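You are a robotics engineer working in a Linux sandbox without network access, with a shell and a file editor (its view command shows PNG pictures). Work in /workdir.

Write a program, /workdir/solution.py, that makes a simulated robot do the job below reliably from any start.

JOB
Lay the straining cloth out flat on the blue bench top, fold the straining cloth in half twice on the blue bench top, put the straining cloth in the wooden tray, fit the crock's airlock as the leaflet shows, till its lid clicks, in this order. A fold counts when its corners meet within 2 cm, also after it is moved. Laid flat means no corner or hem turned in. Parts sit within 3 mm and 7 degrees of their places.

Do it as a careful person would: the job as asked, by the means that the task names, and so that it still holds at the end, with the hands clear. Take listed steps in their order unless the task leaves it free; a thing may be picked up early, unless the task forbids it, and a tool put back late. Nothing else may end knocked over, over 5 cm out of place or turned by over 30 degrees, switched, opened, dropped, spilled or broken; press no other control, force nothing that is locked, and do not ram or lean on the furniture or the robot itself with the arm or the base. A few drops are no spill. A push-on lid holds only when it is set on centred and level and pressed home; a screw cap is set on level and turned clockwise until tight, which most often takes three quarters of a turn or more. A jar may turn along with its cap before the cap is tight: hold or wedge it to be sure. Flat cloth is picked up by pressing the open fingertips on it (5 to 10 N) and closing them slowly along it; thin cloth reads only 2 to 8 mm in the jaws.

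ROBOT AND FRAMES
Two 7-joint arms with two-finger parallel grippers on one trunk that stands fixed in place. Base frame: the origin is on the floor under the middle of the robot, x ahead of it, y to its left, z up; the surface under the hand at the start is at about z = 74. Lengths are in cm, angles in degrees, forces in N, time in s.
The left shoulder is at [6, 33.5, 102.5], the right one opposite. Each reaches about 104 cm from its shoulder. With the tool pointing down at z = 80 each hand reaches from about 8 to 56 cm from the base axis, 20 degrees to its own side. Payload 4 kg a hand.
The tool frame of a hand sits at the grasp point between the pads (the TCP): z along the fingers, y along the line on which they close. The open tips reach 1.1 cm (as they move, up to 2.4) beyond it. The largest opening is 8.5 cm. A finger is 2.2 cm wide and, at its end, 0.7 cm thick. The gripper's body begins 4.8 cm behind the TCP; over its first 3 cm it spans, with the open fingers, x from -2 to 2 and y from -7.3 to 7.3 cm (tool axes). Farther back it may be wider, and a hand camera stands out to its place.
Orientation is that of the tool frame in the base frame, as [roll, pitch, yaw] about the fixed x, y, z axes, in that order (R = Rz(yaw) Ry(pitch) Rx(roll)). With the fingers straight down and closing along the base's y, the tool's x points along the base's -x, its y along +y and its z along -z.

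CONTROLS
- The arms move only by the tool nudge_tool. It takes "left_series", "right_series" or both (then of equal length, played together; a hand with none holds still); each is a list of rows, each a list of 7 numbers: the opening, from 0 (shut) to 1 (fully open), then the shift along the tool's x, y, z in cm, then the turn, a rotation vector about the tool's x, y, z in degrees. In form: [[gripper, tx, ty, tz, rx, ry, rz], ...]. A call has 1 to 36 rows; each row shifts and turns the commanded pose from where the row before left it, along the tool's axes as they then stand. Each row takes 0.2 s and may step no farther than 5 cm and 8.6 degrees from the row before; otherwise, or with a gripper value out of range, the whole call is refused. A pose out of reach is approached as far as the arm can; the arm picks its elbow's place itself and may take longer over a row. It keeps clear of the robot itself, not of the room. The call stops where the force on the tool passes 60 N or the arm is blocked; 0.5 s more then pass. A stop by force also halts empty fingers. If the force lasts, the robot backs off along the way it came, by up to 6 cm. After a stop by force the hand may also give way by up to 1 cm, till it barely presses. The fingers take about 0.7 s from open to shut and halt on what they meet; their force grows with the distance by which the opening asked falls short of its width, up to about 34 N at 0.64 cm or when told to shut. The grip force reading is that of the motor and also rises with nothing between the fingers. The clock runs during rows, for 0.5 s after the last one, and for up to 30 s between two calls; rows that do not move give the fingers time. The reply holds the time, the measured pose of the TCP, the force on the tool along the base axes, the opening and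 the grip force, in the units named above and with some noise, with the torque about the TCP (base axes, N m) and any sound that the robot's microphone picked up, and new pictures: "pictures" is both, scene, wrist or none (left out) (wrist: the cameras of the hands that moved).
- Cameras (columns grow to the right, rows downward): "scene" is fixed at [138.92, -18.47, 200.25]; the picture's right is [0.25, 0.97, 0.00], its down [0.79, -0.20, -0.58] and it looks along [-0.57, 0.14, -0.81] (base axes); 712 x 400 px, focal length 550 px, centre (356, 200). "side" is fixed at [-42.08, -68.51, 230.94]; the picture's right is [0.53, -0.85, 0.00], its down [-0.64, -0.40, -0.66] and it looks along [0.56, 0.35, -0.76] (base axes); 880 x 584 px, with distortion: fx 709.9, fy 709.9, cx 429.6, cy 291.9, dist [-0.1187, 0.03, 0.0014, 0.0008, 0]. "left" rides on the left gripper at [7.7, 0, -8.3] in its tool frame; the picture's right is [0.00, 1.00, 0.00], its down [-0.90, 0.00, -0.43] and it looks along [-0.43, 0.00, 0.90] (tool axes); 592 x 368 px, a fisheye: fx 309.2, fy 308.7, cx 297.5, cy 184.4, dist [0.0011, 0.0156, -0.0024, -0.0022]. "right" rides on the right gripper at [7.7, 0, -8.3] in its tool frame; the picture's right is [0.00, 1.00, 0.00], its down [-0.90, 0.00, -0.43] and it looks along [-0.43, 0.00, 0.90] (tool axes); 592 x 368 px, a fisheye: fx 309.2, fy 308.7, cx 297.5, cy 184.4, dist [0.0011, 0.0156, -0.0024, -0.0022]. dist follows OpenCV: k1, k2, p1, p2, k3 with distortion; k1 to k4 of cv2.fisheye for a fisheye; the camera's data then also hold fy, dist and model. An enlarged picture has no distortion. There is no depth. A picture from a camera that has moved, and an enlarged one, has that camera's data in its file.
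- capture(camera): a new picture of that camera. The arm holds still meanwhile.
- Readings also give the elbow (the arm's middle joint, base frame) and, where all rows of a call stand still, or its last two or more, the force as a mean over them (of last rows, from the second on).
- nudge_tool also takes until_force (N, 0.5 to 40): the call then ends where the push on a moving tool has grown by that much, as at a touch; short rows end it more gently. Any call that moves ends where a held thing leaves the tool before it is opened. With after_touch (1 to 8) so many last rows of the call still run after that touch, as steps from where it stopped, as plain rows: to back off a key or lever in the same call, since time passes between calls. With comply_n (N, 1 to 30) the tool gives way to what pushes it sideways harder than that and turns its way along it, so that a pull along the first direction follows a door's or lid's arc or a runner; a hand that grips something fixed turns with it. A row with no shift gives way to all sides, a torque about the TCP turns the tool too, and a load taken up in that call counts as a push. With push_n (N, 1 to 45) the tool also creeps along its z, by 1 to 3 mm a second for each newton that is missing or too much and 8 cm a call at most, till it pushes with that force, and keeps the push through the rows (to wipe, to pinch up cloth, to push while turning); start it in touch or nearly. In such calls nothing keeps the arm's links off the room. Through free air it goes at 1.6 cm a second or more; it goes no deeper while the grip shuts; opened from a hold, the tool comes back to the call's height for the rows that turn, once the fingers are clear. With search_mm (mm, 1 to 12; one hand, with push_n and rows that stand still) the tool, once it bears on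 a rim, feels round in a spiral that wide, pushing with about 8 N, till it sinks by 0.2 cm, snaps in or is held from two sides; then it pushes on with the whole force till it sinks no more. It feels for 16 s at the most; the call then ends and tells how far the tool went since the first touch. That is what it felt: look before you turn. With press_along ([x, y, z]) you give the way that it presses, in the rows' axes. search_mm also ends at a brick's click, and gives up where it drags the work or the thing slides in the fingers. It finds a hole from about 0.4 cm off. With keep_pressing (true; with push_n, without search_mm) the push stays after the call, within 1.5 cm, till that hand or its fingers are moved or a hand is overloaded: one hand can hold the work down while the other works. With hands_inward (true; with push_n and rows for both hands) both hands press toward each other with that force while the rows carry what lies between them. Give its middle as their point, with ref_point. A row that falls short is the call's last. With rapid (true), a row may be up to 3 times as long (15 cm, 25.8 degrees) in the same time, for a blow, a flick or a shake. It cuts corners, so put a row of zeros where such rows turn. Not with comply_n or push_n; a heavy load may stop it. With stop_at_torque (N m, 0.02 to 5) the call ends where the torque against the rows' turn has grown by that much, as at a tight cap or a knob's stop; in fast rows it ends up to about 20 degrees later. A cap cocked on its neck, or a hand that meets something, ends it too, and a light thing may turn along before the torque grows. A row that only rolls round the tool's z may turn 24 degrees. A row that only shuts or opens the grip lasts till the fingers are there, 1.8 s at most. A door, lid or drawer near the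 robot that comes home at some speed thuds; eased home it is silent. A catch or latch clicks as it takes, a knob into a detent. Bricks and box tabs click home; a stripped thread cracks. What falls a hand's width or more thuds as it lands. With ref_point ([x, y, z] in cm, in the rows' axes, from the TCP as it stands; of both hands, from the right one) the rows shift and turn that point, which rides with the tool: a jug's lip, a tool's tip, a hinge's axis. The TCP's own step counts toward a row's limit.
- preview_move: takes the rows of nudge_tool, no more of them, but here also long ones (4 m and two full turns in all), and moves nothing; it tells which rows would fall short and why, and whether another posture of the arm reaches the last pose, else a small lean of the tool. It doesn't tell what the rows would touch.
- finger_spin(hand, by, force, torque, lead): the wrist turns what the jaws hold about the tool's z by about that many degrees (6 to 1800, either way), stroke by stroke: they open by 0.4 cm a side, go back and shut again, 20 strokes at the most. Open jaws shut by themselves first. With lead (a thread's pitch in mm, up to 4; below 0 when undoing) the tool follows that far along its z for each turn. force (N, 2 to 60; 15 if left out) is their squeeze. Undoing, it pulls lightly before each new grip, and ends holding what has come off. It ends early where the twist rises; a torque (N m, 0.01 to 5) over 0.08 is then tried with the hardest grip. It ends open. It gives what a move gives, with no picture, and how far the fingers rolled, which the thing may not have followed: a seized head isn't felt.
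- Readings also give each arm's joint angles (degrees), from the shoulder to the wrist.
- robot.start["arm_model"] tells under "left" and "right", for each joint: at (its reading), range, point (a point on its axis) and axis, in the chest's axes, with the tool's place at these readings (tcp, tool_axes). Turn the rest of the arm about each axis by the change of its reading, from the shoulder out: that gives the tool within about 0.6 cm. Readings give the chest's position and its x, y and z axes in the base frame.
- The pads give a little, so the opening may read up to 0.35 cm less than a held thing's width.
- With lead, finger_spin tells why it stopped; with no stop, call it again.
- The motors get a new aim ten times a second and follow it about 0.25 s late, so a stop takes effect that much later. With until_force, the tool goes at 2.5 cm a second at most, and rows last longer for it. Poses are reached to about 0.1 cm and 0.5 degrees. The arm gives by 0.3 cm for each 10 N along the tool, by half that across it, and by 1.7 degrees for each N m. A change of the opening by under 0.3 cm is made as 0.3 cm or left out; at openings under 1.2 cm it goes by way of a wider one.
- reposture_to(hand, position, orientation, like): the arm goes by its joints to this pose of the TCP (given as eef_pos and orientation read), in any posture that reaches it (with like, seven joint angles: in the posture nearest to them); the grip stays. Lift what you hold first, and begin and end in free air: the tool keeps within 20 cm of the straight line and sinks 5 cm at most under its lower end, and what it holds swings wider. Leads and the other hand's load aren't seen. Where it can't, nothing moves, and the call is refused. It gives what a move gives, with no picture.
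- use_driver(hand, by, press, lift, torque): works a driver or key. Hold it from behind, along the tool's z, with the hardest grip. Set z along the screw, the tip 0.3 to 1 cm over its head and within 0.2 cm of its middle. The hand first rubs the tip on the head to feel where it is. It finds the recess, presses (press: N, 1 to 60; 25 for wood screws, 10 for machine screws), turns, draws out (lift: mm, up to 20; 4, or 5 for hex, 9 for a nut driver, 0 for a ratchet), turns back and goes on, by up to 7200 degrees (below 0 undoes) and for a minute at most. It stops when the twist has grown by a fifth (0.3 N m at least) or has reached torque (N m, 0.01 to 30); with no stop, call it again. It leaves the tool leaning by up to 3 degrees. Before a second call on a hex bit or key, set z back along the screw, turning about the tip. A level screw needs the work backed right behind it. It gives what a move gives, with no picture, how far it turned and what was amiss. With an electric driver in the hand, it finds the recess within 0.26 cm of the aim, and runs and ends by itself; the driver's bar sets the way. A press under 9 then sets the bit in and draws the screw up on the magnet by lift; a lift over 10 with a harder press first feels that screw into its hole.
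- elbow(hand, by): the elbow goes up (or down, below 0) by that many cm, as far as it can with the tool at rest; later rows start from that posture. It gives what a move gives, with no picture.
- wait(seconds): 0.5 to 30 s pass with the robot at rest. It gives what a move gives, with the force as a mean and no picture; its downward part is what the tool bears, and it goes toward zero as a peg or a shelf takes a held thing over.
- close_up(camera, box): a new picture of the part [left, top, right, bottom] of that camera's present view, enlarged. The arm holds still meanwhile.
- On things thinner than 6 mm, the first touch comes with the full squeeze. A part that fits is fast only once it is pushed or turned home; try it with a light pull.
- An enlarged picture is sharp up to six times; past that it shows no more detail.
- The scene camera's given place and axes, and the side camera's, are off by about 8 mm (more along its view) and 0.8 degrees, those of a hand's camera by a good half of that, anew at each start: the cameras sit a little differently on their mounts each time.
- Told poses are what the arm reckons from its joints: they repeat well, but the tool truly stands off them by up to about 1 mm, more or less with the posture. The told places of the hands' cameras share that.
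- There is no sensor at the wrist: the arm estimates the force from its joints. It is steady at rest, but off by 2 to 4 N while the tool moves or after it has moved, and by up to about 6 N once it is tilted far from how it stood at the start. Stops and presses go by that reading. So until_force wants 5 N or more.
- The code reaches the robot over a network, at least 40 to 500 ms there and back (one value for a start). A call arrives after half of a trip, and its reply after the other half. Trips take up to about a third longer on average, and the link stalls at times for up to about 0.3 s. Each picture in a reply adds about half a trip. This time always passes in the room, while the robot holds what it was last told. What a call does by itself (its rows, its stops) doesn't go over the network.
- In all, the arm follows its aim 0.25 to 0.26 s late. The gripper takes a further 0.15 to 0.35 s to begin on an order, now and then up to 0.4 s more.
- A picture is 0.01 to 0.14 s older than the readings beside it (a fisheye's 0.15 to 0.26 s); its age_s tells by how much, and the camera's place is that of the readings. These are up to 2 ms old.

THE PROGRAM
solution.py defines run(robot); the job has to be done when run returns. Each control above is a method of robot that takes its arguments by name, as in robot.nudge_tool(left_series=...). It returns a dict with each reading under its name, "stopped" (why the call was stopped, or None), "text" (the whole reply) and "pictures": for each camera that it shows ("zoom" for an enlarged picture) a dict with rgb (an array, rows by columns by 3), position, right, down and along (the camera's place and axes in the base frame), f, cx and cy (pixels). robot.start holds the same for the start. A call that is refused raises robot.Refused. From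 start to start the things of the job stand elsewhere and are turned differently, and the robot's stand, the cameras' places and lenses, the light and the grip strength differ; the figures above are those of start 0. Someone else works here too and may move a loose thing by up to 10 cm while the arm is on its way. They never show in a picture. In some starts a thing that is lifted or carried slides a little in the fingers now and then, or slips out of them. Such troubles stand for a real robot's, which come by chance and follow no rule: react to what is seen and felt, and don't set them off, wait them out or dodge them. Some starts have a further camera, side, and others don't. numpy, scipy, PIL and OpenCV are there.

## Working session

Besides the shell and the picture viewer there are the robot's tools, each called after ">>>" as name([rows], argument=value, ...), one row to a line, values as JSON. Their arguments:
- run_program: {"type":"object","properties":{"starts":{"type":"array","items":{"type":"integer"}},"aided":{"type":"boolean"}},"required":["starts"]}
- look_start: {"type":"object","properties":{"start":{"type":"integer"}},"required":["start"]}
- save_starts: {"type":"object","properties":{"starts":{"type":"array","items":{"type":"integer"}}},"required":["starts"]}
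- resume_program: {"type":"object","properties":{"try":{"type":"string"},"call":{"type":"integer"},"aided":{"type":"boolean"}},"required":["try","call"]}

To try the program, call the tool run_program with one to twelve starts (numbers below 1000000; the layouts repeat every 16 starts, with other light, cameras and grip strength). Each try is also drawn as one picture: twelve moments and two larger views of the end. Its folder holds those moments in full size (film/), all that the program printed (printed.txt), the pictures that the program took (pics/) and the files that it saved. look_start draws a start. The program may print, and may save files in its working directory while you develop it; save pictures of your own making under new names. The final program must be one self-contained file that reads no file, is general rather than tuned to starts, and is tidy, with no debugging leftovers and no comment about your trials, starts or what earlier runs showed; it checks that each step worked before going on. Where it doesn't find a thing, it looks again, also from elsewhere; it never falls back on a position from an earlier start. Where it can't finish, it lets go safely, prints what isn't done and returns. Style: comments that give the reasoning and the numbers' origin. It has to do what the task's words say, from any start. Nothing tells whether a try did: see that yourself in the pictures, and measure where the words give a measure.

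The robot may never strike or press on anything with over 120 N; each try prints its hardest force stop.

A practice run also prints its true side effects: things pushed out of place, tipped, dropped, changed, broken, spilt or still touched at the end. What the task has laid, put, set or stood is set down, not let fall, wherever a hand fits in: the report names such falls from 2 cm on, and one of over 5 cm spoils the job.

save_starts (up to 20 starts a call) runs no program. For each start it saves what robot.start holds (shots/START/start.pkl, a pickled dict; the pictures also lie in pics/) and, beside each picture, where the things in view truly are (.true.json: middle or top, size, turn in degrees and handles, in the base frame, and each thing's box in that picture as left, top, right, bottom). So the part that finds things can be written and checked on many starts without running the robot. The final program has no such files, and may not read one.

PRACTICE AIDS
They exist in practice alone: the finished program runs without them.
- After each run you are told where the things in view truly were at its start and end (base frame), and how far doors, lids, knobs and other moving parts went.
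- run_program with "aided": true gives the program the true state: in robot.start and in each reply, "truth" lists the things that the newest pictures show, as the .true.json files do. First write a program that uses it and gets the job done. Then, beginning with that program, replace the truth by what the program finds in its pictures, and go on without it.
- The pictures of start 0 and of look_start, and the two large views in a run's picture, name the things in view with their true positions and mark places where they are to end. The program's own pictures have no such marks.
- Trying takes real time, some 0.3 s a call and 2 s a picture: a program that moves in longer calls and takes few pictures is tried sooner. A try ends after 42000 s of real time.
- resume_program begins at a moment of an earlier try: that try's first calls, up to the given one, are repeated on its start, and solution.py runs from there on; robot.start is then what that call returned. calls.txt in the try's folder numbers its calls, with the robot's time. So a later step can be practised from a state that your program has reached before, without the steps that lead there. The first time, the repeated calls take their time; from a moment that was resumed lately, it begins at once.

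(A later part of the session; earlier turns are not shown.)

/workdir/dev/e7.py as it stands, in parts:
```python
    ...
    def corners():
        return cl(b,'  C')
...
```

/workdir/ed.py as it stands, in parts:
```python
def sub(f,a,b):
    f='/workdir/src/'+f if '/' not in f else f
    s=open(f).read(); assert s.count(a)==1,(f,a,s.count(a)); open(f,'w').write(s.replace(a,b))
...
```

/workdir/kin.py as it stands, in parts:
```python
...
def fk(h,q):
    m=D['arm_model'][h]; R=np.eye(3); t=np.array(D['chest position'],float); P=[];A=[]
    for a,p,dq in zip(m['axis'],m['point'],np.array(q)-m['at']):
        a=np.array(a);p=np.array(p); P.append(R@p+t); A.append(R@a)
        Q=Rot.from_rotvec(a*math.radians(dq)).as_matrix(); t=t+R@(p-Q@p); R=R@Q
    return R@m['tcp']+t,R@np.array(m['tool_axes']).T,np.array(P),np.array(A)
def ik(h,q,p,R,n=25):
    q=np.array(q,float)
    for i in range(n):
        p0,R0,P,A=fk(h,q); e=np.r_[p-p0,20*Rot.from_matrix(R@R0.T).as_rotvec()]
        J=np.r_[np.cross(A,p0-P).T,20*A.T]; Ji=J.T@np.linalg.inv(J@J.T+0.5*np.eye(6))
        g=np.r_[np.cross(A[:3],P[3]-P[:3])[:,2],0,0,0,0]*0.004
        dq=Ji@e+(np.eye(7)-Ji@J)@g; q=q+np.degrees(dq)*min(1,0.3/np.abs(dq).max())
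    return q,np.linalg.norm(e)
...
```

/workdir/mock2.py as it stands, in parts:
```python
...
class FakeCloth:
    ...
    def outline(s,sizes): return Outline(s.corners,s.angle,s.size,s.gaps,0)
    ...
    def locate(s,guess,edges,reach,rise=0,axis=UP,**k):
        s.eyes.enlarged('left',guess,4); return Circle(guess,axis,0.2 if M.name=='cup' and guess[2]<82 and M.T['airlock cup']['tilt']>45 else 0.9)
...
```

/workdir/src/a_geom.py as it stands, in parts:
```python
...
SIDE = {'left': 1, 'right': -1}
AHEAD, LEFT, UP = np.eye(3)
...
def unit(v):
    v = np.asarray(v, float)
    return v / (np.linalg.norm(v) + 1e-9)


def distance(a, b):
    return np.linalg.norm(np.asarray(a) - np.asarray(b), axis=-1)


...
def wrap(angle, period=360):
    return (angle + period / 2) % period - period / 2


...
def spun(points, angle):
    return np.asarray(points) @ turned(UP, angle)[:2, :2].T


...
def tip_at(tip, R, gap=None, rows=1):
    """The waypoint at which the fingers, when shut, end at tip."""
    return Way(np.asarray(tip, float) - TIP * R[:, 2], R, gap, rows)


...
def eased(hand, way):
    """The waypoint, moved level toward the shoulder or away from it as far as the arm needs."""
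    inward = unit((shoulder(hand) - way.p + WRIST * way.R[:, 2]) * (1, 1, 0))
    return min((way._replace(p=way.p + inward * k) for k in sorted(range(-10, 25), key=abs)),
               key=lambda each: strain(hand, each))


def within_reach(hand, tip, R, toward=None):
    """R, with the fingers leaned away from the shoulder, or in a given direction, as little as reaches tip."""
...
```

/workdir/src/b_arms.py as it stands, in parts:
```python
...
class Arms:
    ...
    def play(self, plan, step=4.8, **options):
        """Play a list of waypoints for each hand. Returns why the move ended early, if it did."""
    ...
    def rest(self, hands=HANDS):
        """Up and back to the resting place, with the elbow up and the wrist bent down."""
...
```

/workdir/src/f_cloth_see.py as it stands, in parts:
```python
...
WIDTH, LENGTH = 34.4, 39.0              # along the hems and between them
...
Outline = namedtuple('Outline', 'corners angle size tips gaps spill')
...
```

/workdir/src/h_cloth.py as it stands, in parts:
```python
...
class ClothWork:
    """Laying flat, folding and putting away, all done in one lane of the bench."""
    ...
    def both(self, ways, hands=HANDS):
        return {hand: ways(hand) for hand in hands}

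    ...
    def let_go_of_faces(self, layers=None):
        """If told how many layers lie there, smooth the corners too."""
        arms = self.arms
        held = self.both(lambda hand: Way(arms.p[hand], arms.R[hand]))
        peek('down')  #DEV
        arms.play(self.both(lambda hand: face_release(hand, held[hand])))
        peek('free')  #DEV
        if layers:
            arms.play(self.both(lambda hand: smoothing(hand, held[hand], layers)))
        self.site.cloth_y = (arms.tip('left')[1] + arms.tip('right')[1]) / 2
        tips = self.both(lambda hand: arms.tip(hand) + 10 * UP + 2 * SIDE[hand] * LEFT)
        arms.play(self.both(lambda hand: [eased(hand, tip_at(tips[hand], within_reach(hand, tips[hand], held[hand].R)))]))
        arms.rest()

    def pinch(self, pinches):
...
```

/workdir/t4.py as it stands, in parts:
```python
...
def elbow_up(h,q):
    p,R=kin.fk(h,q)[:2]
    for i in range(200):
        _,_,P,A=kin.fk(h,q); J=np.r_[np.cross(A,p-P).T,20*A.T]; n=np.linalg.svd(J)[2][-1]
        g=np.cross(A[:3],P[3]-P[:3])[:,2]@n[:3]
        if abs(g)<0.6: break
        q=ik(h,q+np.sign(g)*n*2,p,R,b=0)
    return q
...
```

```bash
cd /workdir; cat src/i_airlock.py
```

```text
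# ---------------------------------------------------------------------------------------------- the airlock

# In the leaflet's order. Sizes as measured in the pictures: edges are the circles that show (radius, depth under
# the top), and grip is how far under the top the fingertips go. A part's foot meets its seat at the height entry.
# From there it is lowered by sink, has found the hole if it goes by engaged, and then has its top at home.
Part = namedtuple('Part', 'edges height grip seat entry sink engaged home push')
NECK = Part([(1.89, 0), (1.465, 0)], *[None] * 6, NECK_TOP, 0)
RING = Part([(2.8, 0), (2.1, 0), (2.8, 1.0)], 1.1, 1.0, NECK, NECK_TOP, 2.3, 1.6, 87.9, 0)
BUNG = Part([(1.8, 0), (0.51, 0.08), (1.8, 1.2)], 2.8, 1.25, NECK, NECK_TOP, 1.7, 0.6, 90.4, 15)
CUP = Part([(1.69, 0), (1.39, 0), (1.69, 4.2)], 6.4, 3.0, BUNG, 90.4, 2.3, 1.2, 94.6, 28)
FLOAT = Part([(0.945, 0), (0.945, 4.0)], 4.0, 1.2, CUP, 95.2, 2.9, 2.0, 95.6, 0)
LID = Part([(2.09, 0), (2.09, 2.2)], 2.2, 1.8, CUP, 94.6, 0.75, 0.2, 96.2, 40)
PARTS = {'ring': RING, 'bung': BUNG, 'cup': CUP, 'float': FLOAT, 'lid': LID}

SURE = 0.55                             # support of circles that are really there is 0.6 to 0.95
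AZIMUTHS = range(-105, 106, 15)         # what the last joint allows all over the bench

# A part in the left hand: the middle of its top and its axis in the tool frame, and the tool's axes for fitting it.
Hold = namedtuple('Hold', 'top axis R')


def width_of(part):
    return 2 * part.edges[0][0]


def gripping(part, top, R):
    """The waypoint that has an upright part in the middle of the pads, 1.3 cm behind their tips."""
    way = above(top[:2] + 1.3 * R[:2, 2], top[2] - part.grip - TOP, R, width_of(part))
    return way._replace(gap=width_of(part) + 1.6)


def lying_cup(plan):
    """The middle of a lying cup's rim and the way from its stem to there, by matching its shadow picture."""
    white = (coloured_like(plan, 'cup') & ~coloured_like(plan, 'float')).astype(np.float32) * 2 - 1
    size = 7 * plan.density
    offsets, best = np.stack(np.mgrid[-size:size + 1, -size:size + 1], -1) / plan.density, None
    for angle in range(0, 360, 4):
        along, aside = np.moveaxis(spun(offsets, -angle), -1, 0)
        shape = (along < 0) & (along > -CUP.height) & (abs(aside) < np.where(along > -4.2, 1.7, 0.55))
        score = cv2.filter2D(white, -1, (shape / shape.sum()).astype(np.float32), borderType=cv2.BORDER_CONSTANT)
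        if best is None or score.max() > best[0]:
            best = (score.max(), plan.points.reshape(-1, 2)[score.argmax()], heading(angle))
    return best[1:] if best[0] > 0.5 else None


class Airlock:
    """The left hand fits the parts one by one, looking at part and seat in the same picture pose."""

    def __init__(self, site):
        self.site, self.arms, self.eyes = site, site.arms, site.eyes
        self.fitted, self.taken_from = [], None

    def go(self, ways, step=4.8, within=0.6):
        self.arms.go({'left': ways}, step, within)

    def play(self, ways, step=4.8, **options):
        return self.arms.play({'left': ways}, step, **options)

    def over(self, way, z):
        """The waypoint straight over this one, leaning if the arm needs it."""
        tip = np.r_[(way.p + TIP * way.R[:, 2])[:2], z]
        return tip_at(tip, within_reach('left', tip, way.R), way.gap)

    def locate(self, guess, edges, reach, rise=0.0, **how):
        """A round top near guess. Its height is taken as guessed, unless its size in the picture says otherwise."""
        picture = self.eyes.enlarged('left', guess, edges[0][0] + reach + 0.6 * (edges[-1][1] + rise) + 0.5)
        circle = find_round(picture, guess, edges, reach, **how)
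        if rise:
            free = find_round(picture, guess, edges, reach, rise, **how)
            if abs(free.centre[2] - guess[2]) > 0.3 and free.support > circle.support + 0.05:
                circle = free
        note_round(guess, circle, free if rise else None)  #DEV
        return circle

    def awkwardness(self, way, name):
        """Rises where the arm is strained or the hand comes within 1.5 cm of a thing, the wall or the leaflet."""
        bench, things = self.site.bench, self.site.things
        posts = posts_of({other: xy for other, xy in things.items() if other != name})
        centres, radii = hand_balls(way)
        x, y, z = centres.T
        room = (np.minimum(bench.left - 0.8 - y, bench.edge + LEAFLET - x + (z - TOP) / 2) - radii).min()
        if way.p[2] < NECK_TOP:
            room = min(room, clearance(way, posts + [(*things['crock'], 2.1, LID.home)]))
        return 3 * strain('left', way) + 2 * max(0, 1.5 - room)

    def fitting_axes(self, name, lean):
        """Cost and tool axes of the best way to come at the crock with the fingers leaning so."""
        part = PARTS[name]
        top = np.r_[self.site.things['crock'], part.entry + part.height + 2]
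        return min(((self.awkwardness(gripping(part, top, downward(azimuth, lean)), name) + 0.004 * abs(azimuth),
                     downward(azimuth, lean)) for azimuth in AZIMUTHS), key=lambda option: option[0])

    def reach_standing(self, name):
        """Come over a standing part and look. Returns the grip's waypoint and the hold, if it stands there."""
        part, options = PARTS[name], []
        top = np.r_[self.site.things[name], TOP + part.height]
        for lean in range(0, 41, 5):
            cost, fitting = self.fitting_axes(name, lean)
            for azimuth in AZIMUTHS:
                way = gripping(part, top, downward(azimuth, lean))
                options.append((cost + self.awkwardness(way, name) + 3 * strain('left', way._replace(p=way.p + 9 * UP))
                                + 0.03 * abs(lean - 10) + 0.003 * angle_between(way.R, fitting), way, fitting))
        _, way, fitting = min(options, key=lambda option: option[0])
        self.go([self.arms.raised('left', 102), self.over(way, 99), way._replace(p=way.p + 9 * UP), Way()])
        circle = self.locate(top, part.edges, 1.6)
        if circle.support < SURE:
            return None
        way = gripping(part, circle.centre, way.R)
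        return way, Hold(way.R.T @ (circle.centre - way.p), way.R.T @ UP, fitting)

    def reach_lying_cup(self):
        """As above for a cup on its side. Fingers that lean toward its stem can stand it up over the crock."""
        xy, level = self.site.things['cup'], TOP + width_of(CUP) / 2
        self.eyes.aim({'left': self.eyes.viewpoint('left', np.r_[xy - (2, 0), 104])})
        found = lying_cup(Plan(self.eyes.enlarged('left', np.r_[xy, level], 8), xy, 8, level))
        if found is None:
            return None
        top, axis, options = np.r_[found[0], level], np.r_[found[1], 0], []
        for lean in range(20, 51, 5):
            cost, fitting = self.fitting_axes('cup', 90 - lean)
            R = downward(angle_of(axis), -lean)
            way = Way(top - 1.8 * axis - 0.1 * UP - 1.6 * R[:, 2], R, width_of(CUP) + 1.6)
            options.append((cost + self.awkwardness(way, 'cup') + 0.02 * abs(lean - 40), way, fitting))
        _, way, fitting = min(options, key=lambda option: option[0])
        self.go([self.over(way, 96), way._replace(p=way.p + 9 * UP)])
        return way, Hold(way.R.T @ (top - way.p), way.R.T @ axis, fitting)

    def holds(self, part):
        """The pads and the rubber give, so a grip reads up to 0.45 cm under the part's width."""
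        return -0.6 < self.arms.gap('left') - width_of(part) < 0.3 and self.arms.opening['left'] < width_of(part)

    def pick(self, name):
        part = PARTS[name]
        found = name in self.site.things and (self.reach_standing(name) or name == 'cup' and self.reach_lying_cup())
        if not found:
            raise Trouble('the %s is not where it was seen' % name)
        way, hold = found
        self.go([way._replace(p=way.p + (part.grip + 1) * UP)], 2.5, 0.3)
        if not self.play([way], 0.5, until_force=12):
            self.play([Way(gap=width_of(part) + 0.5), Way(gap=width_of(part) - 0.8), Way(rows=2)])
        if not self.holds(part):
            raise Trouble('the fingers missed the %s' % name)
        self.taken_from = way
        shift = way.R.T @ (way.p - self.arms.pose('left').p)
        return hold._replace(top=(hold.top + shift) * (1, 0, 1))    # the jaws centre it

    def looking(self, part, hold):
        """The pose with the part 2.5 cm higher than its seat and so far back that it doesn't hide it."""
        camera, top = hold.R @ CAMERA, hold.R @ hold.top
        ahead = unit(np.cross(UP, hold.R[:, 1]))
        rim = top + ahead * width_of(part) / 2 - camera
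        shadow = (rim * (1 + (part.height + 2.5) / -rim[2]) + camera - top) @ ahead
        back = max(5, shadow + 2.5)
        return Way(np.r_[self.site.things['crock'], part.entry + part.height + 2.5] - ahead * back - top, hold.R)

    def sight(self, name, hold):
        """Returns the hold as the camera sees it, and the middle of the seat."""
        part = PARTS[name]
        for _ in range(2):
            self.go([self.looking(part, hold), Way()], 3.5, 0.4)
            if not self.holds(part):
                raise Trouble('the %s slipped out' % name)
            p, R = self.arms.pose('left')[:2]
            held = self.locate(p + R @ hold.top, part.edges, 0.8, 1.2, axis=R @ hold.axis, tilt=9 * (part is CUP),
                               squeezed=R[:, 1] * (part is BUNG))
            if held.support > SURE - 0.1:
                tilted = held.axis @ R @ hold.axis < math.cos(math.radians(1.5))    # less is the picture's noise
                hold = hold._replace(top=R.T @ (held.centre - p), axis=R.T @ held.axis if tilted else hold.axis)
            seat = self.locate(np.r_[self.site.things['crock'], part.seat.home], part.seat.edges, 1.5)
            if seat.support > SURE:
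                self.site.things['crock'] = seat.centre[:2]
                return hold, seat.centre[:2]
            self.site.see_things(self.fitted + [name], None)
        raise Trouble('the seat of the %s is not to be seen' % name)

    def insert(self, name, hold):
        """Lower the part until it touches. If that is on the rim, look again and try a little to the side."""
        part, arms = PARTS[name], self.arms
        for aside in ((0, 0), (0, 0), (0.15, 0), (-0.15, 0), (0, 0.15), (0, -0.15)):
            hold, seat = self.sight(name, hold)
            R = Rot.align_vectors([UP], [hold.R @ hold.axis])[0].as_matrix() @ hold.R
            foot = hold.top - part.height * hold.axis

            def foot_now():
                p, axes = arms.pose('left')[:2]
                return p + axes @ foot

            self.go([Way(np.r_[seat, part.entry + z] - R @ foot, R) for z in (2.5, 0.7)] + [Way()], 2, 0.3)
            error = np.r_[seat + aside, part.entry + 0.7] - foot_now()      # the arm's own, about 1 mm
            self.play([arms.shifted('left', error - UP * z) for z in (0, 0.7 + part.sink)], 0.25, until_force=6)
            print('sunk', name, np.round(part.entry - foot_now()[2], 2), np.round(error, 2))  #DEV
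            if not self.holds(part):
                raise Trouble('the %s slipped out' % name)
            if part.entry - foot_now()[2] > part.engaged:
                return hold
            self.play([Way(np.r_[arms.p['left'][:2], self.looking(part, hold).p[2]])], 1.5)
        raise Trouble('the %s does not go in' % name)

    def push(self, force):
        """Push straight down and ease off. Returns whether something clicked."""
        self.play([Way(rows=10)], push_n=force, press_along=(-self.arms.R['left'][2]).tolist())
        heard = any(sound in self.arms.last['text'] for sound in ('snap', 'click'))
        self.play([Way(self.arms.pose('left').p)])
        return heard

    def seat_home(self, name, hold):
        """Push the part home, let go and look. What still stands proud is pressed with the fingertips."""
        part, arms = PARTS[name], self.arms
        clicked = part.push and self.push(part.push)
        self.taken_from = None
        self.play([Way(gap=width_of(part) + 1.3), Way(), arms.shifted('left', 2 * UP - 2 * arms.R['left'][:, 2])], 1.5)
        for attempt in range(3):
            look = self.looking(part, hold)
            self.go([arms.raised('left', look.p[2]), look._replace(gap=width_of(part) + 2), Way()], 3)
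            xy = self.site.things['crock']
            top = self.locate(np.r_[xy, part.home], [edge for edge in part.edges if edge[1] < 3], 0.8, 1.5)
            if top.support < SURE:
                raise Trouble('the %s is not on the crock' % name)
            if top.centre[2] < part.home + 0.3 and (clicked or attempt or part is not LID):
                return
            if part.push:
                R = within_reach('left', top.centre, downward(angle_of(np.cross(UP, hold.R[:, 1])), 10))
                self.go([Way(gap=0)] + [touching(xy, top.centre[2] - TOP + z, R) for z in (5, 1.2)], 3, 0.3)
                clicked = self.push(40)
                self.play([arms.shifted('left', 4 * UP)])
        raise Trouble('the %s is not home' % name)

    def put_back(self, part):
        """Set a part that is still in the hand down where it was, and open."""
        arms, way = self.arms, self.taken_from
        if way and self.holds(part):
            self.play([arms.raised('left', 106), self.over(way, 102)._replace(gap=None), Way(way.p + 2 * UP, way.R)], 3)
            self.play([Way(way.p)], 0.5, until_force=8)
        self.taken_from = None
        self.play([Way(gap=width_of(part) + 1.6), Way(), arms.shifted('left', 5 * UP)], 2)

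    def fit(self, name):
        part, arms = PARTS[name], self.arms
        for attempt in range(4):
            try:
                if attempt or not self.fitted:
                    self.site.see_things(self.fitted)
                hold = self.pick(name)
                look, here = self.looking(part, hold), Way(arms.p['left'], arms.R['left'])
                self.go([arms.shifted('left', 3 * UP), self.over(here, look.p[2] - 1),
                         look._replace(p=look.p + 1.5 * UP)], 3.5)
                self.seat_home(name, self.insert(name, hold))
                self.fitted.append(name)
                self.site.things.pop(name, None)
                return
            except Trouble as trouble:
                print('Fitting the airlock:', trouble)
                self.put_back(part)
        raise Trouble('the %s could not be fitted' % name)
```

```bash
cd /workdir; cat mock2.py; echo ------; cat t4.py; echo ------; cat kin.py; echo -----; cat dv.py; cat r.sh; cat ed.py; nproc
```

```text
import sys,pickle,json,types,collections
from dv import *
import kin
import dv; G=dv.__dict__
G["peek"]=G["note"]=lambda *a:None
NAMES={'crock':'cider crock','ring':'green neck ring','lid':'red airlock lid','block':'drilled block','bung':'rubber bung','cup':'airlock cup','float':'yellow float'}
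LIM=np.array([175,126,175,145,175,117,175])
def where():
    f=sys._getframe(2); n=[]
    while f and f.f_code.co_name!='run':
        if f.f_code.co_name not in('play','go','aim','<lambda>'): n.append(f.f_code.co_name)
        f=f.f_back
    return n[0] if n else 'run'
class Mock:
    class Refused(Exception): pass
    def __init__(s,i):
        s.T=pickle.load(open('/tmp/layouts.pkl','rb'))[i]; s.start=pickle.load(open('shots/%d/start.pkl'%i,'rb')); s.st=dict(s.start,stopped=None,text='snap'); s.bad=collections.defaultdict(float); s.times=collections.defaultdict(float)
        s.q={h:np.array(s.start[h+'_joint angles']) for h in HANDS}; tb=s.T['blue bench top_top']['top']; s.bench=Bench(tb[0]-34.8,tb[1]-62.8,tb[1]+62.8)
        s.things={n:np.array(s.T[m]['centre'][:2]) for n,m in NAMES.items()}; s.solid=0.3; s.site=None; s.name=None
    def flag(s,k,v):
        if v>0: s.bad[k]=max(s.bad[k],round(float(v),1))
    def nudge_tool(s,**k):
        json.dumps(k); w=where(); hs=[h for h in HANDS if h+'_series' in k]; n=len(k[hs[0]+'_series']); assert 0<n<=36
        if w=='insert' and 'until_force' in k: pass
        cur={h:Way(np.array(s.st[h+'_eef_pos']),Rot.from_euler('xyz',s.st[h+'_orientation'],degrees=True).as_matrix(),s.st[h+'_finger_gap']) for h in HANDS}
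        if w=='pinch_pass' and 'until_force' in k: n=2
        for j in range(n):
            for h in hs:
                r=k[h+'_series'][j]; assert 0<=r[0]<=1 and np.linalg.norm(r[1:4])<=5 and np.linalg.norm(r[4:])<=8.6,r
                c=cur[h]; cur[h]=c=Way(c.p+c.R@r[1:4],c.R@Rot.from_rotvec(r[4:],degrees=True).as_matrix(),r[0]*8.5)
                q0=s.q[h]; s.q[h],e=kin.ik(h,q0,c.p,c.R,4)
                s.flag((w,h,'ik'),e-1); s.flag((w,h,'jump'),abs(s.q[h]-q0).max()-45)
                for a in range(7): s.flag((w,h,'j%d'%(a+1)),abs(s.q[h][a])-LIM[a])
                if s.site and s.site.tray:
                    s.flag((w,h,'things'),0.7-clearance(c,posts_of({a:b for a,b in s.site.things.items() if a!=s.name})))
                    if w!='move_tray': s.flag((w,h,'tray'),0.2-clearance(c,tray_posts(s.site.tray)))
                C,r=hand_balls(c); C,r=C[[3,4,8,9]+list(range(10,18))],r[[3,4,8,9]+list(range(10,18))]
                dx,dz=s.bench.edge-C[:,0],C[:,2]-TOP
                s.flag((w,h,'bench'),0.1-(np.where((dx>0)&(dz>0),np.hypot(dx,dz),np.maximum(dx,dz))-r).min())
                P=kin.fk(h,s.q[h])[2]; s.flag((w,h,'wall'),P[3:,1].max()+7-s.bench.left)
                s.flag((w,h,'trunk'),16-np.hypot(*P[5,:2]))
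            s.flag((w,'hands'),2-hands_apart(cur['left'],cur['right']))
        for h in hs:
            s.st[h+'_eef_pos']=list(cur[h].p); s.st[h+'_orientation']=list(Rot.from_matrix(cur[h].R).as_euler('xyz',degrees=True)); s.st[h+'_joint angles']=list(s.q[h])
            solid={'move_tray':0.75}.get(w,0.3) if s.name is None else width_of(PARTS[s.name])
            s.st[h+'_finger_gap']=max(solid,cur[h].gap); s.st[h+'_gripper_force']=22
        dt=n*0.2+0.75; s.st['time']+=dt; s.times[w]+=dt; return dict(s.st)
    def reposture_to(s,hand,position,orientation,like):
        s.flag(('reposture',hand,str(s.q[hand].round())),1); s.q[hand]=kin.ik(hand,like,np.array(position),downward(),40)[0]
        s.st[hand+'_eef_pos']=position; s.st[hand+'_orientation']=orientation; s.st[hand+'_joint angles']=list(s.q[hand]); return dict(s.st)
    def capture(s,camera): s.st['time']+=0.6; return s.start
    def close_up(s,camera,box): s.st['time']+=0.6; return {'pictures':{'zoom':s.start['pictures'][camera]}}
class FakeCloth:
    def __init__(s,centre,size,angle=0,open=1,gaps=(0,0,0,0)):
        s.centre=np.array(centre,float); s.size=np.array(size,float); s.angle=angle; s.open=open; s.gaps=np.array(gaps,float); s.mask=None; s.plan=s
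        s.corners=s.centre+spun(np.array([(-1,1),(-1,-1),(1,-1),(1,1)])*s.size/2,angle)
        s.rim=np.concatenate([np.linspace(s.corners[k-1],s.corners[k],100) for k in range(4)])
    def at(s,m,p): return (abs(spun(p-s.centre,-s.angle))<s.size/2).all(-1)*1.0
    def outline(s,sizes): return Outline(s.corners,s.angle,s.size,s.gaps,0)
    def hem_ends(s): return [(s.centre+(3,8),np.array([0,1.])),(s.centre+(-2,-8),np.array([0,-1.]))]
def trial(i,deep):
    M=Mock(i); b=M.bench; e=b.edge; t=M.T['wooden tray_top']; tray=Tray(np.array(t['top'][:2]),wrap(t['yaw'],90),np.array([26.5,26.5]))
    heap=FakeCloth(M.T['straining cloth']['centre'][:2],(17,19),0,0.24)
    G['find_bench']=lambda p:b; G['find_tray']=lambda p,_:M.site.tray if M.site else tray; G['edge_near']=lambda *a:e
    G['find_things']=lambda p,b,known=(),skip=():{a:c for a,c in M.things.items() if a not in skip}
    Eyes.calibrate=lambda s,h:s.plain[h][1:]
    Site.cloth_in=lambda s,*a:(setattr(M,'site',s),M.cloth)[1]; M.cloth=heap
    def seq(lane):
        D,W=(LENGTH,WIDTH) if deep else (WIDTH,LENGTH)
        yield heap
        yield FakeCloth((e+22,lane),(D,W),10,0.7,(4,5,1,2))
        yield FakeCloth((e+22,lane),(D,W),-5,0.7,(3,3,9,9))
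        yield FakeCloth((e+22,lane),(D,W),-5,0.8,(1,9,9,1))
        yield FakeCloth((e+22,lane),(D,W),4,0.9,(1,1,3,3))
        yield FakeCloth((e+40-D/2,lane),(D,W))
        yield FakeCloth((e-2.8+D/2,lane),(D,W))
        yield FakeCloth((e-2.8+D*0.75,lane),(D/2,W))
        yield FakeCloth((e-2.8+W/2,lane),(W,D/2))
        yield FakeCloth((e-2.8+W*0.75,lane),(W/2,D/2))
        yield FakeCloth((e-2.8+W*0.25,lane),(W/2,D/2))
    cl=ClothWork.choose_lane0 if hasattr(ClothWork,'choose_lane0') else ClothWork.choose_lane; ClothWork.choose_lane0=cl
    def choose(s): M.lane=cl(s); M.seq=seq(M.lane); return M.lane
    ClothWork.choose_lane=choose
    sc=getattr(Site,'sc0',Site.see_cloth); Site.sc0=sc
    def see(s): M.cloth=next(M.seq); return sc(s)
    Site.see_cloth=see; ClothWork.check_in_tray=lambda *a:None
    def locate(s,guess,edges,reach,rise=0,axis=UP,**k):
        s.eyes.enlarged('left',guess,4); return Circle(guess,axis,0.2 if M.name=='cup' and guess[2]<82 and M.T['airlock cup']['tilt']>45 else 0.9)
    Airlock.locate=locate
    G['lying_cup']=lambda plan:(lambda u:(M.things['cup']+2.9*u,u))(heading(-6) if i==2 else unit(M.things['float']-M.things['cup']))
    f0=getattr(Airlock,'f0',Airlock.fit); Airlock.f0=f0
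    def fit(s,name): M.name=name; f0(s,name)
    Airlock.fit=fit
    G['print']=lambda *a,**k:M.out.append(a); M.out=[]
    run(M)
    import builtins
    builtins.print(i,'edge %.1f yb %.0f lane %.0f t %.0f'%(e,b.left-62.8,M.lane-b.left+62.8,M.st['time']),[o for o in M.out if o[0] not in('lane','sunk')],'\n    ',' '.join('%s=%s'%('.'.join(k),v) for k,v in M.bad.items()))
    return M
if __name__=='__main__':
    from multiprocessing import Pool
    def one(a): 
        M=trial(*a); return dict(M.times)
    with Pool(os.cpu_count()) as p: r=p.map(one,[(i,int(sys.argv[1])) for i in (map(int,sys.argv[2:]) if sys.argv[2:] else range(15))])
    print({k:round(v) for k,v in r[0].items()})
------
from dv import *
import kin
np.set_printoptions(precision=0,suppress=True,linewidth=200)
def ik(h,q,p,R,n=12,b=0.01):
    q=np.array(q,float)
    for i in range(n):
        p0,R0,P,A=kin.fk(h,q); e=np.r_[p-p0,20*Rot.from_matrix(R@R0.T).as_rotvec()]
        if np.linalg.norm(e)<0.02: break
        J=np.r_[np.cross(A,p0-P).T,20*A.T]; Ji=J.T@np.linalg.inv(J@J.T+0.5*np.eye(6))
        dq=Ji@e+(np.eye(7)-Ji@J)@(-np.radians(q)*b); q=q+np.degrees(dq)*min(1,0.3/np.abs(dq).max())
    return q
def elbow_up(h,q):
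    p,R=kin.fk(h,q)[:2]
    for i in range(200):
        _,_,P,A=kin.fk(h,q); J=np.r_[np.cross(A,p-P).T,20*A.T]; n=np.linalg.svd(J)[2][-1]
        g=np.cross(A[:3],P[3]-P[:3])[:,2]@n[:3]
        if abs(g)<0.6: break
        q=ik(h,q+np.sign(g)*n*2,p,R,b=0)
    return q
class A0(Arms):
    def __init__(s,h,q):
        p,R=kin.fk(h,q)[:2]; s.p={};s.R={};s.turn={};s.opening={h:0}; s.aim_from(h,p,R,roll=0); s.q=np.array(q,float); s.h=h
    def run(s,ways,tag=''):
        h=s.h; lo=s.q.copy(); hi=s.q.copy(); ey=-99
        for w in ways:
            p,R=s.p[h],s.R[h]
            for r in s.rows_to({h:w},4.5)[h]:
                p,R=p+R@r[1:4],R@Rot.from_rotvec(r[4:],degrees=True).as_matrix(); s.q=ik(h,s.q,p,R); lo=np.minimum(lo,s.q); hi=np.maximum(hi,s.q); ey=max(ey,kin.fk(h,s.q)[2][3,1])
        print('   %-8s'%tag,s.q,'elbow y max %.0f'%ey,'j4 %d j5 %d..%d j6 %d..%d j7 %d..%d'%(hi[3],lo[4],hi[4],lo[5],hi[5],lo[6],hi[6]))
if __name__=='__main__':
  for edge in (32.2,42.2):
    for y in (-20,-6,7):
        print(edge,y); a=A0('left',[1,18,-2,90,0,72,-3]); xy=np.array([edge-1.45,y]); W=face_approach('left',xy)
        a.run(W[:3],'high'); a.q=elbow_up('left',a.q); print('   up      ',a.q)
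        a.run(W[3:]+face_closing('left',xy),'grasp'); F=fold_ways('left',xy,xy+(37,0)); a.run(F,'fold'); a.run(face_release('left',F[-1])+[Arms.REST['left']],'rest')
------
import pickle,numpy as np,math
from scipy.spatial.transform import Rotation as Rot
D=pickle.load(open('/workdir/shots/0/start.pkl','rb'))
def fk(h,q):
    m=D['arm_model'][h]; R=np.eye(3); t=np.array(D['chest position'],float); P=[];A=[]
    for a,p,dq in zip(m['axis'],m['point'],np.array(q)-m['at']):
        a=np.array(a);p=np.array(p); P.append(R@p+t); A.append(R@a)
        Q=Rot.from_rotvec(a*math.radians(dq)).as_matrix(); t=t+R@(p-Q@p); R=R@Q
    return R@m['tcp']+t,R@np.array(m['tool_axes']).T,np.array(P),np.array(A)
def ik(h,q,p,R,n=25):
    q=np.array(q,float)
    for i in range(n):
        p0,R0,P,A=fk(h,q); e=np.r_[p-p0,20*Rot.from_matrix(R@R0.T).as_rotvec()]
        J=np.r_[np.cross(A,p0-P).T,20*A.T]; Ji=J.T@np.linalg.inv(J@J.T+0.5*np.eye(6))
        g=np.r_[np.cross(A[:3],P[3]-P[:3])[:,2],0,0,0,0]*0.004
        dq=Ji@e+(np.eye(7)-Ji@J)@g; q=q+np.degrees(dq)*min(1,0.3/np.abs(dq).max())
    return q,np.linalg.norm(e)
def side(h,alpha,theta,roll):
    """fingers point alpha from +x toward the other hand, theta below level; roll 0: camera far side, 90: on top, 180: near side"""
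    s=1 if h=='right' else -1; a=math.radians(alpha*s); t=math.radians(theta)
    z=np.array([math.cos(a)*math.cos(t),math.sin(a)*math.cos(t),-math.sin(t)]); far=s*np.array([math.sin(a),-math.cos(a),0]); top=np.array([math.cos(a)*math.sin(t),math.sin(a)*math.sin(t),math.cos(t)])
    x=far*math.cos(math.radians(roll))+top*math.sin(math.radians(roll)); return np.c_[x,np.cross(z,x),z]
if __name__=='__main__':
    np.set_printoptions(precision=0,suppress=True,linewidth=200)
    import json
    c=json.load(open('start0/pics/000_side.json'))
    import cv2
    def ray(u,v,z):
        n=cv2.undistortPoints(np.array([[[u,v]]],float),np.array([[709.9,0,429.6],[0,709.9,291.9],[0,0,1]]),np.array([-0.1187,0.03,0.0014,0.0008,0]))[0,0]
        d=np.array(c['right'])*n[0]+np.array(c['down'])*n[1]+np.array(c['along']); o=np.array(c['position']); return o+d*(z-o[2])/d[2]
    for uv in ((268,515),(128,428),(487,541),(190,392),(410,555)): print(uv,ray(*uv,74))
    for h in ('left','right'):
      sg=1 if h=='left' else -1
      for edge in (33,43):
        for y0 in (-10,-20):
          for al,th in ((70,15),(70,30),(55,30)):
            for r0,r1 in ((180,0),(0,-180)):
                q=[0,20,0,90,0,70,0]; q,e=ik(h,q,np.array([45,sg*25,100.]),side(h,90,90,0),60)
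                p=np.array([edge-2,y0+sg*9,75.])
                for k in np.linspace(0,1,8): q,e=ik(h,q,np.array([45,sg*25,100.])*(1-k)+p*k,side(h,90+(al-90)*k,90+(th-90)*k,r0*k),8)
                q1,e1=ik(h,q,p,side(h,al,th,r0),30); P=fk(h,q1)[2]; q=q1
                for k in np.linspace(0,1,10): q,e=ik(h,q,p+[25*k,0,15*math.sin(math.pi*k)],side(h,al+(90-al)*k,th+(50-th)*k,r0+(r1-r0)*k),8)
                print(h[0],edge,y0,al,th,r0,q1,'wrist',P[5],'elbow',P[3],'->',q)
-----
import pickle,glob,sys,os,numpy as np,cv2
sys.path.insert(0,'/workdir')
from mont import mont
for _f in sorted(glob.glob('/workdir/src/*.py')): exec(compile(open(_f).read(),_f,'exec'))
def pose_of(d,gap=8.52):
    r=np.array(d['right']);dn=np.array(d['down']);al=np.array(d['along'])
    A=np.c_[[0,1,0],[-0.903,0,-0.43],[-0.43,0,0.903]]
    R=np.c_[r,dn,al]@np.linalg.inv(A); u,_,vt=np.linalg.svd(R); R=u@vt
    return Way(np.array(d['position'])-R@CAMERA,R,gap)
def truth(rep):
    return {t['name'] + ('_top' if 'top' in t else ''): t for t in rep.get('truth',[])}
_C={}
def old(run,s):
    R=pickle.load(open('/workdir/runs/%s_start%d/rec.pkl'%(run,s),'rb')); D=dict(R); T={}
    for t,r in R[:10 if run=='012' else 2][::-1]: T.update(truth(r))
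    f='/tmp/err_%s_%d.pkl'%(run,s)
    if os.path.exists(f): E=pickle.load(open(f,'rb'))
    else:
        E={}
        for h in HANDS:
            ds=[r['pictures'][h] for t,r in R if t.endswith(h) and h in r['pictures']]
            E[h]=mount_error(dict(ds[0],rgb=np.mean([d['rgb'] for d in ds],0)),pose_of(ds[0]))
        pickle.dump(E,open(f,'wb'))
    return R,T,E
S012=[0,1,2,3,4,5,7,8,9,11,13,14]; S011=[0,1,2,3,4,5,6,7,8,10,11,14]
def show(im): return np.ascontiguousarray(im[::-1,::-1,::-1])
def rec(run,s,n): return pickle.load(open('/workdir/runs/%s_start%d/rec%03d.pkl'%(run,s,n),'rb'))
def recs(run,s,key=''):
    out=[pickle.load(open(f,'rb')) for f in sorted(glob.glob('/workdir/runs/%s_start%d/rec*.pkl'%(run,s)))]
    return [r for r in out if key in r['where']]
def pose_in(r,h):
    p,o,g=r['pose'][h]; return Way(np.array(p),Rot.from_euler('xyz',o,degrees=True).as_matrix(),g)
def errs(run,s):
    f='/tmp/err_%s_%d.pkl'%(run,s)
    if not os.path.exists(f):
        R=recs(run,s,'whole<survey'); E={}
        for h in HANDS:
            ds=[r for r in R if h in r['pictures']]
            E[h]=mount_error(dict(ds[-1]['pictures'][h],rgb=np.mean([d['pictures'][h]['rgb'] for d in ds],0)),pose_in(ds[-1],h))
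        pickle.dump(E,open(f,'wb'))
    return pickle.load(open(f,'rb'))
def pic_of(run,s,r,h=None):
    k=next(iter(r['pictures'])); h=h or (k if k in HANDS else min(HANDS,key=lambda h:distance(r['pose'][h][0],r['pictures'][k]['position'])))
    return Picture(r['pictures'][k],pose_in(r,h),errs(run,s)[h])
LAY=pickle.load(open('/tmp/layouts.pkl','rb'))
def bench_of(s):
    tb=LAY[s%16]['blue bench top_top']['top']; return Bench(tb[0]-34.8,tb[1]-62.8,tb[1]+62.8)
#!/bin/bash
cd /workdir; PYTHONPATH=/workdir:$PYTHONPATH python3 "$@"
def sub(f,a,b):
    f='/workdir/src/'+f if '/' not in f else f
    s=open(f).read(); assert s.count(a)==1,(f,a,s.count(a)); open(f,'w').write(s.replace(a,b))
def between(f,a,b,new):
    f='/workdir/src/'+f if '/' not in f else f
    s=open(f).read(); assert s.count(a)==1,(f,a,s.count(a)); i=s.index(a); j=s.index(b,i+1) if b else len(s); open(f,'w').write(s[:i]+new+s[j:])
2
```

```bash
cd /workdir; python3 - <<'E'
from ed import *
sub('h_cloth.py',"""        tips = self.both(lambda hand: arms.tip(hand) + 10 * UP + 2 * SIDE[hand] * LEFT)
        arms.play(self.both(lambda hand: [eased(hand, tip_at(tips[hand], within_reach(hand, tips[hand], held[hand].R)))]))
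        arms.rest()
""","""
        def clear(hand):
            tip = arms.tip(hand) + 10 * UP + 2 * SIDE[hand] * LEFT
            return [eased(hand, tip_at(tip, within_reach(hand, tip, held[hand].R)))]

        arms.play(self.both(clear))
        arms.rest()
""")
s=open('mock2.py').read()
s=s.replace("import kin\n","import kin,t4\n")
s=s.replace("s.q[h],e=kin.ik(h,q0,c.p,c.R,4)","s.q[h]=t4.ik(h,q0,c.p,c.R); e=distance(kin.fk(h,s.q[h])[0],c.p)*3")
s=s.replace("    def capture(s,camera)","""    def elbow(s,hand,by):
        s.q[hand]=t4.elbow_up(hand,s.q[hand]); s.st[hand+'_joint angles']=list(s.q[hand]); s.st['time']+=2; s.times['elbow']+=2; return dict(s.st)
    def capture(s,camera)""")
a=s.index("    def outline(s,sizes)"); b=s.index("    def hem_ends")
s=s[:a]+"""    def outline(s,sizes):
        c=s.corners.copy(); tips=np.array([p+unit(s.centre-p)*g for p,g in zip(c,s.gaps)]); return Outline(c,s.angle,s.size,tips,s.gaps,0)
"""+s[b:]
a=s.index("    def seq(lane):"); b=s.index("    def locate(")
s=s[:a]+'''    D,W=(LENGTH,WIDTH) if deep else (WIDTH,LENGTH)
    def seq(lane):
        yield FakeCloth((e+22,lane),(D,W),10,0.6,(9,2,4,12))
        yield FakeCloth((e+22,lane),(W,D),-5,0.7,(2,9,12,4))
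        yield FakeCloth((e+22,lane),(D,W),-5,0.8,(3,3,9,9))
        yield FakeCloth((e+22,lane),(D,W),4,0.9,(1,1,3,3))
        yield FakeCloth((e+40.4-D/2,lane),(D,W))
    def hook(name,after,before=None):
        f=getattr(ClothWork,name+'0',getattr(ClothWork,name)); setattr(ClothWork,name+'0',f)
        def g(s,*a,**k):
            r=f(s,*a,**k); after(s,r,*a); return r
        g.__name__=name; setattr(ClothWork,name,g)
    def chosen(s,r): M.lane=r; M.seq=seq(r)
    def nxt(s,r,*a): M.cloth=next(M.seq)
    def slid(s,r,spots,pivot,target,turn):
        c=M.cloth; size,ang=c.size,c.angle+turn
        if abs(ang)>45: size,ang=size[::-1],wrap(ang,90)
        M.cloth=FakeCloth(target+spun(c.centre-pivot,turn),size,ang,c.open,c.gaps)
    def let(s,r,*a):
        if sys._getframe(2).f_code.co_name=='fold':
            c=M.cloth; M.cloth=FakeCloth(c.centre+spun((c.size[0]/4,0),c.angle),c.size*(0.5,1),c.angle)
    hook('choose_lane',chosen); hook('pinch_pass',nxt); hook('face_pass',nxt); hook('slide',slid); hook('let_go_of_faces',let)
    ClothWork.check_in_tray=lambda *a:None
'''+s[b:]
s=s.replace("if f.f_code.co_name not in('play','go','aim','<lambda>')","if f.f_code.co_name not in('play','go','aim','<lambda>','g')")
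s=s.replace("('lane','sunk')","('lane','sunk','MISSES','SIDES')")
open('mock2.py','w').write(s)
E
time OMP_NUM_THREADS=1 ./r.sh mock2.py 1 0 1 2 3
```

```text
multiprocessing.pool.RemoteTraceback: 
"""
Traceback (most recent call last):
  File "/workdir/mock2.py", line 109, in one
    M=trial(*a); return dict(M.times)
  File "/workdir/mock2.py", line 102, in trial
    run(M)
    ~~~^^^
  File "/workdir/src/j_run.py", line 37, in run
    put_cloth_away(site, to_do)
    ~~~~~~~~~~~~~~^^^^^^^^^^^^^
  File "/workdir/src/j_run.py", line 13, in put_cloth_away
    flat = work.lay_flat()
  File "/workdir/src/h_cloth.py", line 404, in lay_flat
    cloth = self.site.see_cloth()
  File "/workdir/src/g_site.py", line 80, in see_cloth
    covered = cloth.plan.points[cloth.mask & (cloth.plan.points[..., 0] < edge + 2), 1]
              ^^^^^^^^^^^^^^^^^
AttributeError: 'FakeCloth' object has no attribute 'points'
"""

The above exception was the direct cause of the following exception:

Traceback (most recent call last):
  File "/workdir/mock2.py", line 110, in <module>
    with Pool(os.cpu_count()) as p: r=p.map(one,[(i,int(sys.argv[1])) for i in (map(int,sys.argv[2:]) if sys.argv[2:] else range(15))])
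                                      ~~~~~^^^^^^^^^^^^^^^^^^^^^^^^^^^^^^^^^^^^^^^^^^^^^^^^^^^^^^^^^^^^^^^^^^^^^^^^^^^^^^^^^^^^^^^^^^^^
AttributeError: 'FakeCloth' object has no attribute 'points'

real	0m3.044s
user	0m4.865s
sys	0m0.188s
```

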